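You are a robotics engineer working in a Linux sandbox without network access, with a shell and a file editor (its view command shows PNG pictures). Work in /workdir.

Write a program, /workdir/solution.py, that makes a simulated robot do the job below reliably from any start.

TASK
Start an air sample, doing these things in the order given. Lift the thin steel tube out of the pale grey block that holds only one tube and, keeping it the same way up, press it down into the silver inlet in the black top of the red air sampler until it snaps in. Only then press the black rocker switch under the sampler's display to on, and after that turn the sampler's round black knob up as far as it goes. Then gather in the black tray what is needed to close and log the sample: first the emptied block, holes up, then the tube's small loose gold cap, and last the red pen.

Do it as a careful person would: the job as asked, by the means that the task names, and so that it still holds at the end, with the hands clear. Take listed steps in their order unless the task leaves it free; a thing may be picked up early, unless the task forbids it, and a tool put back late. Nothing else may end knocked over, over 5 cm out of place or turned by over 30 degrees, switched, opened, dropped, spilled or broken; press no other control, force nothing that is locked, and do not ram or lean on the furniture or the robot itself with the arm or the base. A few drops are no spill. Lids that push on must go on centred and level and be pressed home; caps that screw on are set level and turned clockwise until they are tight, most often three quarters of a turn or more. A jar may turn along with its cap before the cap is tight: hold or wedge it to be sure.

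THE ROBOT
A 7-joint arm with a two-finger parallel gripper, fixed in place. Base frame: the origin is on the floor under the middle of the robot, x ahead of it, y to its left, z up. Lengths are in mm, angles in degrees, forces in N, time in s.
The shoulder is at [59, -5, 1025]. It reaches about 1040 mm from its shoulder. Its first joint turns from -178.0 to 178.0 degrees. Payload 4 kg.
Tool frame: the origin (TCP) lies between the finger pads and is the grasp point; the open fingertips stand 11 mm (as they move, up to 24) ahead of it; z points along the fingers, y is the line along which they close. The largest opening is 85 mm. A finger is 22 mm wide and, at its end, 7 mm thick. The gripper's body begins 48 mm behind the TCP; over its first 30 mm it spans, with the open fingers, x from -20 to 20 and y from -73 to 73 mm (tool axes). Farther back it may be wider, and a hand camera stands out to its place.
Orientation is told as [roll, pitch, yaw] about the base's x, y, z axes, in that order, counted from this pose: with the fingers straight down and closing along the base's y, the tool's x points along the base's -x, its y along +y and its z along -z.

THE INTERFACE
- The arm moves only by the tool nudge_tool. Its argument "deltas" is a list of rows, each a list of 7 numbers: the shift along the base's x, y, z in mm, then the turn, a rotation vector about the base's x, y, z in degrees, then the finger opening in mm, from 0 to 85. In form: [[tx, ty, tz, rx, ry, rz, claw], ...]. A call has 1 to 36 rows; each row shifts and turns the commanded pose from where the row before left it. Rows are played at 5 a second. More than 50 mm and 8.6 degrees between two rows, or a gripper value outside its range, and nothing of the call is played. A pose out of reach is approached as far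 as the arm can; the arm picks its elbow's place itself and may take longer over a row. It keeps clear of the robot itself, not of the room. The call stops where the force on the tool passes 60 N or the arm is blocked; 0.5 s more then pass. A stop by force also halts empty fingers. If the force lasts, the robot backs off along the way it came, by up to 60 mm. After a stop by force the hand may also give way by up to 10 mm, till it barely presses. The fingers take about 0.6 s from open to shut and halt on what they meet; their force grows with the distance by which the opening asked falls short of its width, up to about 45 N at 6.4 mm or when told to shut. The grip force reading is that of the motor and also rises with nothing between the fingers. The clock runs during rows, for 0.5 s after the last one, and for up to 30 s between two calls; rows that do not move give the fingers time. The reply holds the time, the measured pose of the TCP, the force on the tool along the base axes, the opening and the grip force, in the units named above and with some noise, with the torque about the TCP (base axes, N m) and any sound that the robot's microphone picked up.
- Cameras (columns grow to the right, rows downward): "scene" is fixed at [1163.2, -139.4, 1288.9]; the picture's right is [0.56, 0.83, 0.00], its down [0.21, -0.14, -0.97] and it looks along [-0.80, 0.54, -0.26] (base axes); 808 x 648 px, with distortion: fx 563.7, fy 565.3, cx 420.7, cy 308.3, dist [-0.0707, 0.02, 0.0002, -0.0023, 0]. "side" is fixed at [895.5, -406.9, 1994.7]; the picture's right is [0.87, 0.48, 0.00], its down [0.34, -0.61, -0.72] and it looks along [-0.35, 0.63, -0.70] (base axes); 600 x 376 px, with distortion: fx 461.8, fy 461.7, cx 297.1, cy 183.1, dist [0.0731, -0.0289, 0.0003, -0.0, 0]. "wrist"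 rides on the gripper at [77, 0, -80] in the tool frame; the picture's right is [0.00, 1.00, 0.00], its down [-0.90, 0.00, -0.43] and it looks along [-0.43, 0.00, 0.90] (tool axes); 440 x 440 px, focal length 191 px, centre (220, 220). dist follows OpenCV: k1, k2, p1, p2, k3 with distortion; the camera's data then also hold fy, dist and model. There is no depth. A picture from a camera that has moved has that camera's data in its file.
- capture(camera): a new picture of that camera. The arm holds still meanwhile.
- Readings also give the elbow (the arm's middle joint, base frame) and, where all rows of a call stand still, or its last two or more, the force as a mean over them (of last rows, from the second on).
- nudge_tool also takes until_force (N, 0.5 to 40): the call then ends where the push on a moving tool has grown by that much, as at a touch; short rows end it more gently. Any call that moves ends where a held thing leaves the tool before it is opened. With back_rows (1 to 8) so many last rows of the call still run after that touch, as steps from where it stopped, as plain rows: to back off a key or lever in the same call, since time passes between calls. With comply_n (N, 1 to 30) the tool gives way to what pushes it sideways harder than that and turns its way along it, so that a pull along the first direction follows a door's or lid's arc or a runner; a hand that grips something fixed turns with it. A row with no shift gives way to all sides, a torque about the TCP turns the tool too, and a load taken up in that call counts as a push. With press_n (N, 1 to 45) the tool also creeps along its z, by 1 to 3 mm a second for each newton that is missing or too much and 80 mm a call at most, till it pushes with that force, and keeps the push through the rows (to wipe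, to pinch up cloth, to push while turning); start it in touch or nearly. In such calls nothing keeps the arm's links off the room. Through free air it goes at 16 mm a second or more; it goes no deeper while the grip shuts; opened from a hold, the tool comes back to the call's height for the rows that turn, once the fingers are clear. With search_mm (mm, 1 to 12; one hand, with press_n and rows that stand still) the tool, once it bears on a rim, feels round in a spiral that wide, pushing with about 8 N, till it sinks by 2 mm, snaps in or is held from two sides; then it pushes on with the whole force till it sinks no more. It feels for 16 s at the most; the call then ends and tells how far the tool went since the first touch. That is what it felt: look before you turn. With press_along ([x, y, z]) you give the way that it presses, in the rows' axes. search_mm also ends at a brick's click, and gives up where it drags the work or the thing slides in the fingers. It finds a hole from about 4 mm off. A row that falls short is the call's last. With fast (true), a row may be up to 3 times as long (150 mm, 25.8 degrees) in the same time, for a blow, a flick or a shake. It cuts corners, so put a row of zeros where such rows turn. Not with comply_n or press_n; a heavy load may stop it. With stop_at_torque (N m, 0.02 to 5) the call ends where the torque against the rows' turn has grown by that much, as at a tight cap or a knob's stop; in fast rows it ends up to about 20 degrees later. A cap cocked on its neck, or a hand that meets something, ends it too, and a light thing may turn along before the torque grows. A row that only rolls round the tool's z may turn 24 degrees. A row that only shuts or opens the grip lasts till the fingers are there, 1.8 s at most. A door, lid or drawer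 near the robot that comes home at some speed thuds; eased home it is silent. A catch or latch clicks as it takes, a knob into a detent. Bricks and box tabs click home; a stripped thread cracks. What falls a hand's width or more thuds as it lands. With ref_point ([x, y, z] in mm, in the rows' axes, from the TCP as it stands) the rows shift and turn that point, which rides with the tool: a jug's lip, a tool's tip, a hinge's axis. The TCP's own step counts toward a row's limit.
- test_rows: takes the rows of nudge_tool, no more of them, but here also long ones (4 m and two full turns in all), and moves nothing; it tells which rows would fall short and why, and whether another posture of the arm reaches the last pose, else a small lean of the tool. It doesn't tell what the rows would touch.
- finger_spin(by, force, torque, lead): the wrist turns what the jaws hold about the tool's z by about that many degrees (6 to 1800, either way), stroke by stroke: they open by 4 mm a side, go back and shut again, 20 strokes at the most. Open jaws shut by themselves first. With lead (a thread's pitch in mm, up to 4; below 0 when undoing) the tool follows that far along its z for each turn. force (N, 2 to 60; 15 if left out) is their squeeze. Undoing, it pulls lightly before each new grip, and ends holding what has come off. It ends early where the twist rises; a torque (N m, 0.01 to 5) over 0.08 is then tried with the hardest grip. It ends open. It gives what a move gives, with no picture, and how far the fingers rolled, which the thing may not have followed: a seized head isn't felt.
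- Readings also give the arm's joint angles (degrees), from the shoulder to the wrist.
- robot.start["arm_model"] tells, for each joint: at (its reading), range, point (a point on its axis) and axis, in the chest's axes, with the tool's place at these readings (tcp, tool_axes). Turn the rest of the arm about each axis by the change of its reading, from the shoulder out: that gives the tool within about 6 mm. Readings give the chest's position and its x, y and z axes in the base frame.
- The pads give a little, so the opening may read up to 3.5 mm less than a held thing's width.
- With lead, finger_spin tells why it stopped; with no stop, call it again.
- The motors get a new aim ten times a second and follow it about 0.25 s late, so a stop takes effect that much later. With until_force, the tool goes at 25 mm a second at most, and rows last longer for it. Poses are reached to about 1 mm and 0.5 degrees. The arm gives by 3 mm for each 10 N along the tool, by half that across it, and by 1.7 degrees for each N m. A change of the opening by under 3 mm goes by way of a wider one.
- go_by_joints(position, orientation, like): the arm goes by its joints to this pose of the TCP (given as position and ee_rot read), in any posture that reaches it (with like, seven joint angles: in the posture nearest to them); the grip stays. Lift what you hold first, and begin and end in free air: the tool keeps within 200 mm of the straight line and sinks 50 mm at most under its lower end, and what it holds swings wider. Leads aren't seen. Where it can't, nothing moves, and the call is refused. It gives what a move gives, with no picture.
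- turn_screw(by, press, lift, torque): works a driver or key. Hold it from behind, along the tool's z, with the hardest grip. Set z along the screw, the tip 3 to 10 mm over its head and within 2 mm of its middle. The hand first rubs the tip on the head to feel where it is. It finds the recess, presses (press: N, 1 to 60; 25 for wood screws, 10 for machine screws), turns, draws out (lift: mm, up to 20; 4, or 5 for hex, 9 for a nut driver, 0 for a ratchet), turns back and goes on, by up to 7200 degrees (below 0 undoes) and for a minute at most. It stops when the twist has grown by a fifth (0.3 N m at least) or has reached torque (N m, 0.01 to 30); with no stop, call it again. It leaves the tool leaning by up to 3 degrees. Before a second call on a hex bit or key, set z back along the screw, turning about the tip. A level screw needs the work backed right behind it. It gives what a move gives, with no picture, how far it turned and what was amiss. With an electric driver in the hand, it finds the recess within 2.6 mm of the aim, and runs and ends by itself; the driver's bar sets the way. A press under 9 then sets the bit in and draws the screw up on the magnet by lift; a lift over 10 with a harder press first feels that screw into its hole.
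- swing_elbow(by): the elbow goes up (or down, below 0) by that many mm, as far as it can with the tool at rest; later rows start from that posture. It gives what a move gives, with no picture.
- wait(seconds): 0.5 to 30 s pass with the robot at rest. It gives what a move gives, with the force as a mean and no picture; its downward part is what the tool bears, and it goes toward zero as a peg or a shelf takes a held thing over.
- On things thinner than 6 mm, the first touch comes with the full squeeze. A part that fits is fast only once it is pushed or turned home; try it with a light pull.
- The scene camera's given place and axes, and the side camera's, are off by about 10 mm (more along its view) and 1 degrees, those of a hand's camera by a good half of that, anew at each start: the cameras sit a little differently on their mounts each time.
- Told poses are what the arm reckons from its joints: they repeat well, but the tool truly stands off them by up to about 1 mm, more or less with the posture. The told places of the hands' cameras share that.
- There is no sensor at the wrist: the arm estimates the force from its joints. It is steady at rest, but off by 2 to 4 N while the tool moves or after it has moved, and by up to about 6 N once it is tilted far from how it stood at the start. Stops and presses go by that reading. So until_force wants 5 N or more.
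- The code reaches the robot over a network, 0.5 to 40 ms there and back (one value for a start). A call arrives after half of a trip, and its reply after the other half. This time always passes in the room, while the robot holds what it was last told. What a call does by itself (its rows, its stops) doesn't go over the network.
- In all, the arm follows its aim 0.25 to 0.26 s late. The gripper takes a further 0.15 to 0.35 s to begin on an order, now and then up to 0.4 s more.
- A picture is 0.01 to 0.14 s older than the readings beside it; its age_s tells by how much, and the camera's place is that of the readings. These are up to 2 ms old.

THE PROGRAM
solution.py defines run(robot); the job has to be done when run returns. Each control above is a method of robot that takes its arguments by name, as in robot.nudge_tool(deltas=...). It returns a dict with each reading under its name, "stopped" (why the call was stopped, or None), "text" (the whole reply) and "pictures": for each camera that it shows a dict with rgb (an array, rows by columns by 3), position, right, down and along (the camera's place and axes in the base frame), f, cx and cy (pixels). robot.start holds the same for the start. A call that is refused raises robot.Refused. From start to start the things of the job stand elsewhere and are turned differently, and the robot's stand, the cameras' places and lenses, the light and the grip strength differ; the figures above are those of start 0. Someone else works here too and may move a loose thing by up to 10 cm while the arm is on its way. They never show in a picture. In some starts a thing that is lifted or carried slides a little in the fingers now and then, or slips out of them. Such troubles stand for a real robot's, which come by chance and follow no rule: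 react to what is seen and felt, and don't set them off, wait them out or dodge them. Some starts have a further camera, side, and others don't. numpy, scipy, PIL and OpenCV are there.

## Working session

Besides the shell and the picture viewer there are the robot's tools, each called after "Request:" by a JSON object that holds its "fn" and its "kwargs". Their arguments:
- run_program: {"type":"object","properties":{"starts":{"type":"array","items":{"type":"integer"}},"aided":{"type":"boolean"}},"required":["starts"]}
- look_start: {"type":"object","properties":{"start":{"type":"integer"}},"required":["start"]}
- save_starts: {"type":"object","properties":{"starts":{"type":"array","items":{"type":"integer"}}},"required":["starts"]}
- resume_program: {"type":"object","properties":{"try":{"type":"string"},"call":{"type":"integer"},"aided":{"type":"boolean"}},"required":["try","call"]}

Start 0 reads:
t: 0.0
position: [371.5, -43.4, 1129.2]
ee_rot: [0.0, 0.0, 0.0]
ft_force: [0.0, 0.0, 0.0]
torque: [0.0, 0.0, 0.0]
width: 85.1
grasp_force: 0.0
joint angles: [-6.6, 0.0, 1.5, 91.3, 0.0, 88.7, -171.9]
elbow: [58.9, -4.8, 1446.0]
chest position: [-0.0, -0.1, 1024.9]
chest axes: [[1.0, 0.0, 0.0], [0.0, 1.0, 0.0], [0.0, 0.0, 1.0]]
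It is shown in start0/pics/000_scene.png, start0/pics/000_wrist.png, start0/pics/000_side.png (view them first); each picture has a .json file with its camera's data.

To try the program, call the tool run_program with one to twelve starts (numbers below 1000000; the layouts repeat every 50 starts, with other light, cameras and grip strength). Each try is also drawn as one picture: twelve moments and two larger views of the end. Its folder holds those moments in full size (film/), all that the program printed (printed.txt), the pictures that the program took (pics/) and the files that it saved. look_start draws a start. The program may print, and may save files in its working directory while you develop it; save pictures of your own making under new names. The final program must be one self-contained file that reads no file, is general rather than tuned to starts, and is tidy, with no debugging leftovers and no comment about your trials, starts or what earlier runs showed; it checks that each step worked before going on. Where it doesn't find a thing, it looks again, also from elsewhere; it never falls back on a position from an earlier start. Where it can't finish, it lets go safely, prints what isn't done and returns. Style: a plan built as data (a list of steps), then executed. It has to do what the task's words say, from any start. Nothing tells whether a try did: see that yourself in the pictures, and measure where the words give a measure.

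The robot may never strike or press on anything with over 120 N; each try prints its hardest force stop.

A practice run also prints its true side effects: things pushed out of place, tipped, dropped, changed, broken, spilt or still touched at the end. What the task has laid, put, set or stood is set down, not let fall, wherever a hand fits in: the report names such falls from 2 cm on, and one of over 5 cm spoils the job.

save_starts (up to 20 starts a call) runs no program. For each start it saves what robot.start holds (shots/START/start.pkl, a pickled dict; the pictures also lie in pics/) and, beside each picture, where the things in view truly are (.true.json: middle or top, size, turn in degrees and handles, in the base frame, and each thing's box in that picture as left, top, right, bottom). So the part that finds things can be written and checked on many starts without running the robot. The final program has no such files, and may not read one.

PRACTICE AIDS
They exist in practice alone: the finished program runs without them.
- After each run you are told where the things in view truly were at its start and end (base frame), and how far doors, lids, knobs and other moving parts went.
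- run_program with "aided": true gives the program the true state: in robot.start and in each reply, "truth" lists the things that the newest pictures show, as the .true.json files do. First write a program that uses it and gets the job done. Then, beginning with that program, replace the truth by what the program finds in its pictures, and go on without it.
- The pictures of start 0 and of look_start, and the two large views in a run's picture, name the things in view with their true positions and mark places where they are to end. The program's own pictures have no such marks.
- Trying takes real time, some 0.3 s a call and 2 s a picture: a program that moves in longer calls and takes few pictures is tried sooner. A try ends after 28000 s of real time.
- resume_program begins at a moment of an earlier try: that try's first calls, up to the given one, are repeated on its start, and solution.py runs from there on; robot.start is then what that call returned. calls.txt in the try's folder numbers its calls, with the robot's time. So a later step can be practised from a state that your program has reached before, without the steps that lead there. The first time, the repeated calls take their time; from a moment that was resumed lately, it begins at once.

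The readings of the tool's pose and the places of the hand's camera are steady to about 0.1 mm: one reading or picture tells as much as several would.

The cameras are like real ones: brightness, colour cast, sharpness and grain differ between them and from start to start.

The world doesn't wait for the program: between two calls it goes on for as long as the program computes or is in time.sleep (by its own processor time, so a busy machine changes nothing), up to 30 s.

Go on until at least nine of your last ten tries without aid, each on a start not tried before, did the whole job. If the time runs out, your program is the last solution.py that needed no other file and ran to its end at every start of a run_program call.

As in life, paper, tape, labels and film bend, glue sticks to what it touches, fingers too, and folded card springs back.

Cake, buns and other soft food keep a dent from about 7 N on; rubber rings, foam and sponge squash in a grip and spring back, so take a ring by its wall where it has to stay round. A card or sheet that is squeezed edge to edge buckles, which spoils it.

```bash
cd /workdir && ls -laR . | head -50 && cat start0/pics/*.json && nproc && free -g && python3 -c "import cv2, scipy, numpy; print(cv2.__version__, scipy.__version__, numpy.__version__)"
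```

```text
.:
total 16
drwxr-xr-x  4 agent agent 4096 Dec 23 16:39 .
drwxr-xr-x 22 root  root  4096 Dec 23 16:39 ..
drwxr-xr-x  2 agent agent 4096 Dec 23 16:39 pics
drwxr-xr-x  3 agent agent 4096 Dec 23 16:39 start0

./pics:
total 8
drwxr-xr-x 2 agent agent 4096 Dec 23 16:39 .
drwxr-xr-x 4 agent agent 4096 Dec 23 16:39 ..

./start0:
total 12
drwxr-xr-x 3 agent agent 4096 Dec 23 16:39 .
drwxr-xr-x 4 agent agent 4096 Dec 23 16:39 ..
drwxr-xr-x 2 agent agent 4096 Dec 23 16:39 pics

./start0/pics:
total 1244
drwxr-xr-x 2 agent agent   4096 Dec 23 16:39 .
drwxr-xr-x 3 agent agent   4096 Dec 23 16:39 ..
-rw-r--r-- 1 agent agent    274 Jan  1  1970 000_scene.json
-rw-r--r-- 1 agent agent 689625 Jan  1  1970 000_scene.png
-rw-r--r-- 1 agent agent    272 Jan  1  1970 000_side.json
-rw-r--r-- 1 agent agent 305027 Jan  1  1970 000_side.png
-rw-r--r-- 1 agent agent    192 Jan  1  1970 000_wrist.json
-rw-r--r-- 1 agent agent 252515 Jan  1  1970 000_wrist.png
{"position": [1163.2, -139.4, 1288.9], "right": [0.5599, 0.8286, 0.0], "down": [0.2114, -0.1428, -0.9669], "along": [-0.8011, 0.5414, -0.2551], "f": 563.7, "cx": 420.7, "cy": 308.3, "fy": 565.3, "dist": [-0.0707, 0.02, 0.0002, -0.0023, 0], "model": "radial", "age_s": 0.031}{"position": [895.5, -406.9, 1994.7], "right": [0.8745, 0.4849, 0.0], "down": [0.3389, -0.6112, -0.7152], "along": [-0.3468, 0.6255, -0.6989], "f": 461.8, "cx": 297.1, "cy": 183.1, "fy": 461.7, "dist": [0.0731, -0.0289, 0.0003, -0.0, 0], "model": "radial", "age_s": 0.038}{"position": [294.6, -43.3, 1209.2], "right": [0.0001, 1.0, 0.0021], "down": [0.9022, -0.001, 0.4314], "along": [0.4314, 0.0018, -0.9022], "f": 191.4, "cx": 220.0, "cy": 220.0, "age_s": 0.035}2
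               total        used        free      shared  buff/cache   available
Mem:               3           0           3           0           0           3
Swap:              0           0           0
4.12.0 1.16.1 2.3.5
```

View /workdir/start0/pics/000_scene.png

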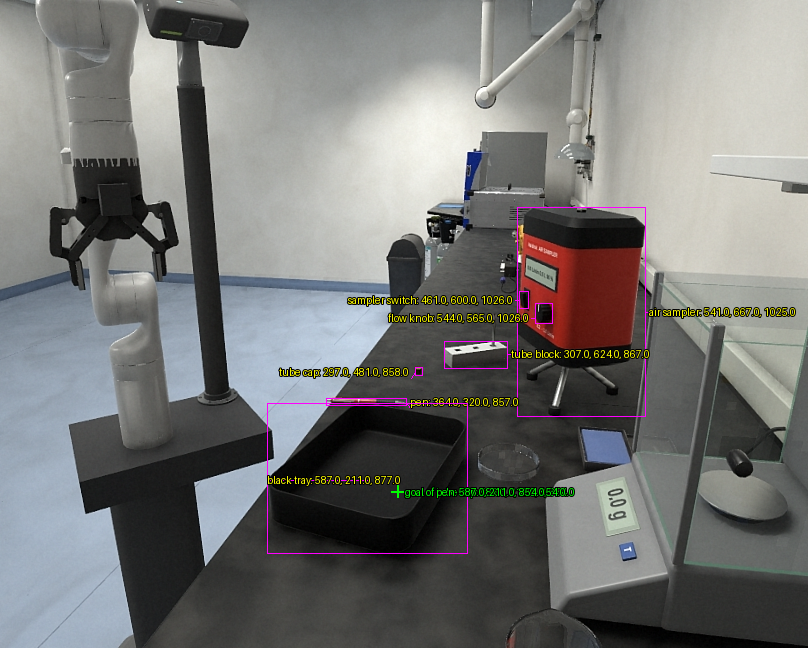

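View /workdir/start0/pics/000_wrist.png

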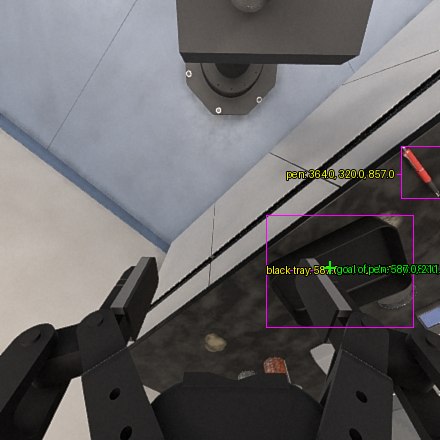

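View /workdir/start0/pics/000_side.png

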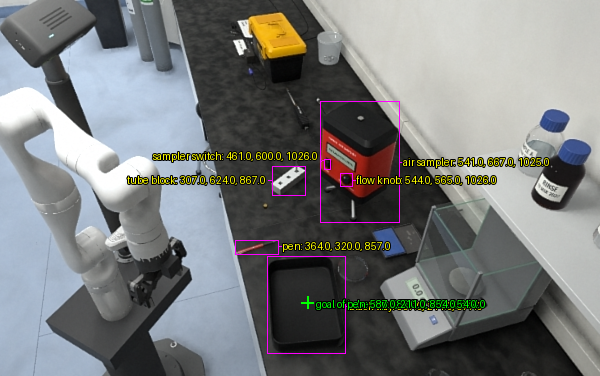

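Request:
{"fn": "save_starts", "kwargs": {"starts": [0,1,2,3,4,5,6,7,8,9,10,11,12,13,14,15,16,17,18,19]}}

```text
shots/0: start.pkl, pics/000_scene.true.json, pics/000_wrist.true.json, pics/000_side.true.json
shots/1: start.pkl, pics/000_scene.true.json, pics/000_wrist.true.json, pics/000_side.true.json
shots/2: start.pkl, pics/000_scene.true.json, pics/000_wrist.true.json, pics/000_side.true.json
shots/3: start.pkl, pics/000_scene.true.json, pics/000_wrist.true.json, pics/000_side.true.json
shots/4: start.pkl, pics/000_scene.true.json, pics/000_wrist.true.json, pics/000_side.true.json
shots/5: start.pkl, pics/000_scene.true.json, pics/000_wrist.true.json, pics/000_side.true.json
shots/6: start.pkl, pics/000_scene.true.json, pics/000_wrist.true.json, pics/000_side.true.json
shots/7: start.pkl, pics/000_scene.true.json, pics/000_wrist.true.json, pics/000_side.true.json
shots/8: start.pkl, pics/000_scene.true.json, pics/000_wrist.true.json, pics/000_side.true.json
shots/9: start.pkl, pics/000_scene.true.json, pics/000_wrist.true.json, pics/000_side.true.json
shots/10: start.pkl, pics/000_scene.true.json, pics/000_wrist.true.json, pics/000_side.true.json
shots/11: start.pkl, pics/000_scene.true.json, pics/000_wrist.true.json, pics/000_side.true.json
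shots/12: start.pkl, pics/000_scene.true.json, pics/000_wrist.true.json, pics/000_side.true.json
shots/13: start.pkl, pics/000_scene.true.json, pics/000_wrist.true.json, pics/000_side.true.json
shots/14: start.pkl, pics/000_scene.true.json, pics/000_wrist.true.json, pics/000_side.true.json
shots/15: start.pkl, pics/000_scene.true.json, pics/000_wrist.true.json, pics/000_side.true.json
shots/16: start.pkl, pics/000_scene.true.json, pics/000_wrist.true.json, pics/000_side.true.json
shots/17: start.pkl, pics/000_scene.true.json, pics/000_wrist.true.json, pics/000_side.true.json
shots/18: start.pkl, pics/000_scene.true.json, pics/000_wrist.true.json, pics/000_side.true.json
shots/19: start.pkl, pics/000_scene.true.json, pics/000_wrist.true.json, pics/000_side.true.json
```

```bash
cd /workdir && ls shots/0 shots/0/pics && cat shots/0/pics/000_scene.true.json && python3 -c "
import pickle
s=pickle.load(open('shots/0/start.pkl','rb'))
for k,v in s.items():
    if k=='pictures':
        for c,p in v.items(): print(c,{a:(b if a!='rgb' else b.shape) for a,b in p.items()})
    else: print(k,v)
"
```

```text
shots/0:
pics
start.pkl

shots/0/pics:
000_scene.json
000_scene.png
000_scene.true.json
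000_side.json
000_side.png
000_side.true.json
000_wrist.json
000_wrist.png
000_wrist.true.json
{"time_s": 0.0, "things": [{"name": "air sampler", "centre": [541.0, 667.0, 1025.0], "size": [198.0, 169.0, 346.0], "yaw": -21.0, "tilt": 0, "foot_top_z": [852.0, 1198.0], "box": [517, 207, 645, 416]}, {"name": "sampler switch", "centre": [461.0, 600.0, 1026.0], "moves": "turns", "axis": [-0.93, 0.36, 0.0], "pivot": [462.0, 602.0, 1026.0], "now": -11.0, "shut_open": [-11.0, 11.0], "box": [519, 291, 528, 308]}, {"name": "flow knob", "centre": [544.0, 565.0, 1026.0], "handles": [[544.0, 564.0, 1026.0]], "moves": "turns", "axis": [0.36, 0.93, 0.0], "pivot": [547.0, 573.0, 1026.0], "now": -0.0, "shut_open": [0.0, 180.0], "box": [535, 303, 552, 323]}, {"name": "tube block", "centre": [307.0, 624.0, 867.0], "size": [130.0, 42.0, 30.0], "yaw": -103.0, "tilt": 0, "foot_top_z": [852.0, 882.0], "box": [444, 341, 507, 368]}, {"name": "black tray", "top": [587.0, 211.0, 854.0], "size": [220.0, 150.0], "yaw": -56.0}, {"name": "tube cap", "centre": [297.0, 481.0, 858.0], "size": [13.0, 11.0, 12.0], "yaw": -45.0, "tilt": 0, "foot_top_z": [852.0, 864.0], "box": [415, 367, 422, 375]}, {"name": "pen", "centre": [364.0, 320.0, 857.0], "size": [142.0, 12.0, 10.0], "yaw": 51.0, "tilt": 0, "foot_top_z": [852.0, 862.0], "box": [326, 398, 406, 405]}, {"name": "black tray", "centre": [587.0, 211.0, 877.0], "size": [260.0, 190.0, 50.0], "yaw": -56.0, "tilt": 0, "foot_top_z": [852.0, 902.0], "box": [267, 403, 467, 553]}]}stopped None
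text t: 0.0
position: [371.5, -43.4, 1129.2]
ee_rot: [0.0, 0.0, 0.0]
ft_force: [0.0, 0.0, 0.0]
torque: [0.0, 0.0, 0.0]
width: 85.1
grasp_force: 0.0
joint angles: [-6.6, 0.0, 1.5, 91.3, 0.0, 88.7, -171.9]
elbow: [58.9, -4.8, 1446.0]
chest position: [-0.0, -0.1, 1024.9]
chest axes: [[1.0, 0.0, 0.0], [0.0, 1.0, 0.0], [0.0, 0.0, 1.0]]
t 0.0
position [371.5, -43.4, 1129.2]
ee_rot [0.0, 0.0, 0.0]
ft_force [0.0, 0.0, 0.0]
torque [0.0, 0.0, 0.0]
width 85.1
grasp_force 0.0
joint angles [-6.6, 0.0, 1.5, 91.3, 0.0, 88.7, -171.9]
elbow [58.9, -4.8, 1446.0]
chest position [-0.0, -0.1, 1024.9]
chest axes [[1.0, 0.0, 0.0], [0.0, 1.0, 0.0], [0.0, 0.0, 1.0]]
scene {'position': array([1163.2, -139.4, 1288.9]), 'right': array([0.5599, 0.8286, 0.    ]), 'down': array([ 0.2114, -0.1428, -0.9669]), 'along': array([-0.8011,  0.5414, -0.2551]), 'f': 563.7, 'cx': 420.7, 'cy': 308.3, 'fy': 565.3, 'dist': array([-0.0707,  0.02  ,  0.0002, -0.0023,  0.    ]), 'model': 'radial', 'age_s': 0.031, 'rgb': (648, 808, 3)}
wrist {'position': array([ 294.6,  -43.3, 1209.2]), 'right': array([1.0e-04, 1.0e+00, 2.1e-03]), 'down': array([ 0.9022, -0.001 ,  0.4314]), 'along': array([ 0.4314,  0.0018, -0.9022]), 'f': 191.4, 'cx': 220.0, 'cy': 220.0, 'age_s': 0.035, 'rgb': (440, 440, 3)}
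side {'position': array([ 895.5, -406.9, 1994.7]), 'right': array([0.8745, 0.4849, 0.    ]), 'down': array([ 0.3389, -0.6112, -0.7152]), 'along': array([-0.3468,  0.6255, -0.6989]), 'f': 461.8, 'cx': 297.1, 'cy': 183.1, 'fy': 461.7, 'dist': array([ 0.0731, -0.0289,  0.0003, -0.    ,  0.    ]), 'model': 'radial', 'age_s': 0.038, 'rgb': (376, 600, 3)}
arm_model {'at': [-6.63, -0.01, 1.52, 91.29, 0.01, 88.73, -171.86], 'range': [[-175.0, 175.0], [-126.0, 126.0], [-175.0, 175.0], [2.0, 145.0], [-175.0, 175.0], [-117.0, 117.0], [-175.0, 175.0]], 'point': [[60.0, 0.0, -128.4], [59.4, -5.3, 0.0], [58.6, -11.7, 210.4], [59.5, -5.4, 420.8], [266.7, -28.6, 416.1], [371.5, -43.4, 413.7], [371.5, -43.3, 246.3]], 'axis': [[0.0, 0.0, 1.0], [0.1155, 0.9933, 0.0], [0.0002, 0.0, -1.0], [0.1418, 0.9899, 0.0], [-0.9896, 0.1418, 0.0223], [0.1418, 0.9899, -0.0002], [0.0002, 0.0002, 1.0]], 'slides': [False, False, False, False, False, False, False], 'tcp': [371.5, -43.3, 104.2], 'tool_axes': [[-1.0, 0.0002, 0.0002], [0.0002, 1.0, -0.0002], [-0.0002, -0.0002, -1.0]]}
```

Request:
{"fn": "save_starts", "kwargs": {"starts": [20,21,22,23,24,25,26,27,28,29,30,31,32,33,34,35,36,37,38,39]}}

```text
shots/20: start.pkl, pics/000_scene.true.json, pics/000_wrist.true.json, pics/000_side.true.json
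shots/21: start.pkl, pics/000_scene.true.json, pics/000_wrist.true.json, pics/000_side.true.json
shots/22: start.pkl, pics/000_scene.true.json, pics/000_wrist.true.json, pics/000_side.true.json
shots/23: start.pkl, pics/000_scene.true.json, pics/000_wrist.true.json, pics/000_side.true.json
shots/24: start.pkl, pics/000_scene.true.json, pics/000_wrist.true.json, pics/000_side.true.json
shots/25: start.pkl, pics/000_scene.true.json, pics/000_wrist.true.json, pics/000_side.true.json
shots/26: start.pkl, pics/000_scene.true.json, pics/000_wrist.true.json, pics/000_side.true.json
shots/27: start.pkl, pics/000_scene.true.json, pics/000_wrist.true.json, pics/000_side.true.json
shots/28: start.pkl, pics/000_scene.true.json, pics/000_wrist.true.json, pics/000_side.true.json
shots/29: start.pkl, pics/000_scene.true.json, pics/000_wrist.true.json, pics/000_side.true.json
shots/30: start.pkl, pics/000_scene.true.json, pics/000_wrist.true.json, pics/000_side.true.json
shots/31: start.pkl, pics/000_scene.true.json, pics/000_wrist.true.json, pics/000_side.true.json
shots/32: start.pkl, pics/000_scene.true.json, pics/000_wrist.true.json, pics/000_side.true.json
shots/33: start.pkl, pics/000_scene.true.json, pics/000_wrist.true.json, pics/000_side.true.json
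shots/34: start.pkl, pics/000_scene.true.json, pics/000_wrist.true.json, pics/000_side.true.json
shots/35: start.pkl, pics/000_scene.true.json, pics/000_wrist.true.json, pics/000_side.true.json
shots/36: start.pkl, pics/000_scene.true.json, pics/000_wrist.true.json, pics/000_side.true.json
shots/37: start.pkl, pics/000_scene.true.json, pics/000_wrist.true.json, pics/000_side.true.json
shots/38: start.pkl, pics/000_scene.true.json, pics/000_wrist.true.json, pics/000_side.true.json
shots/39: start.pkl, pics/000_scene.true.json, pics/000_wrist.true.json, pics/000_side.true.json
```

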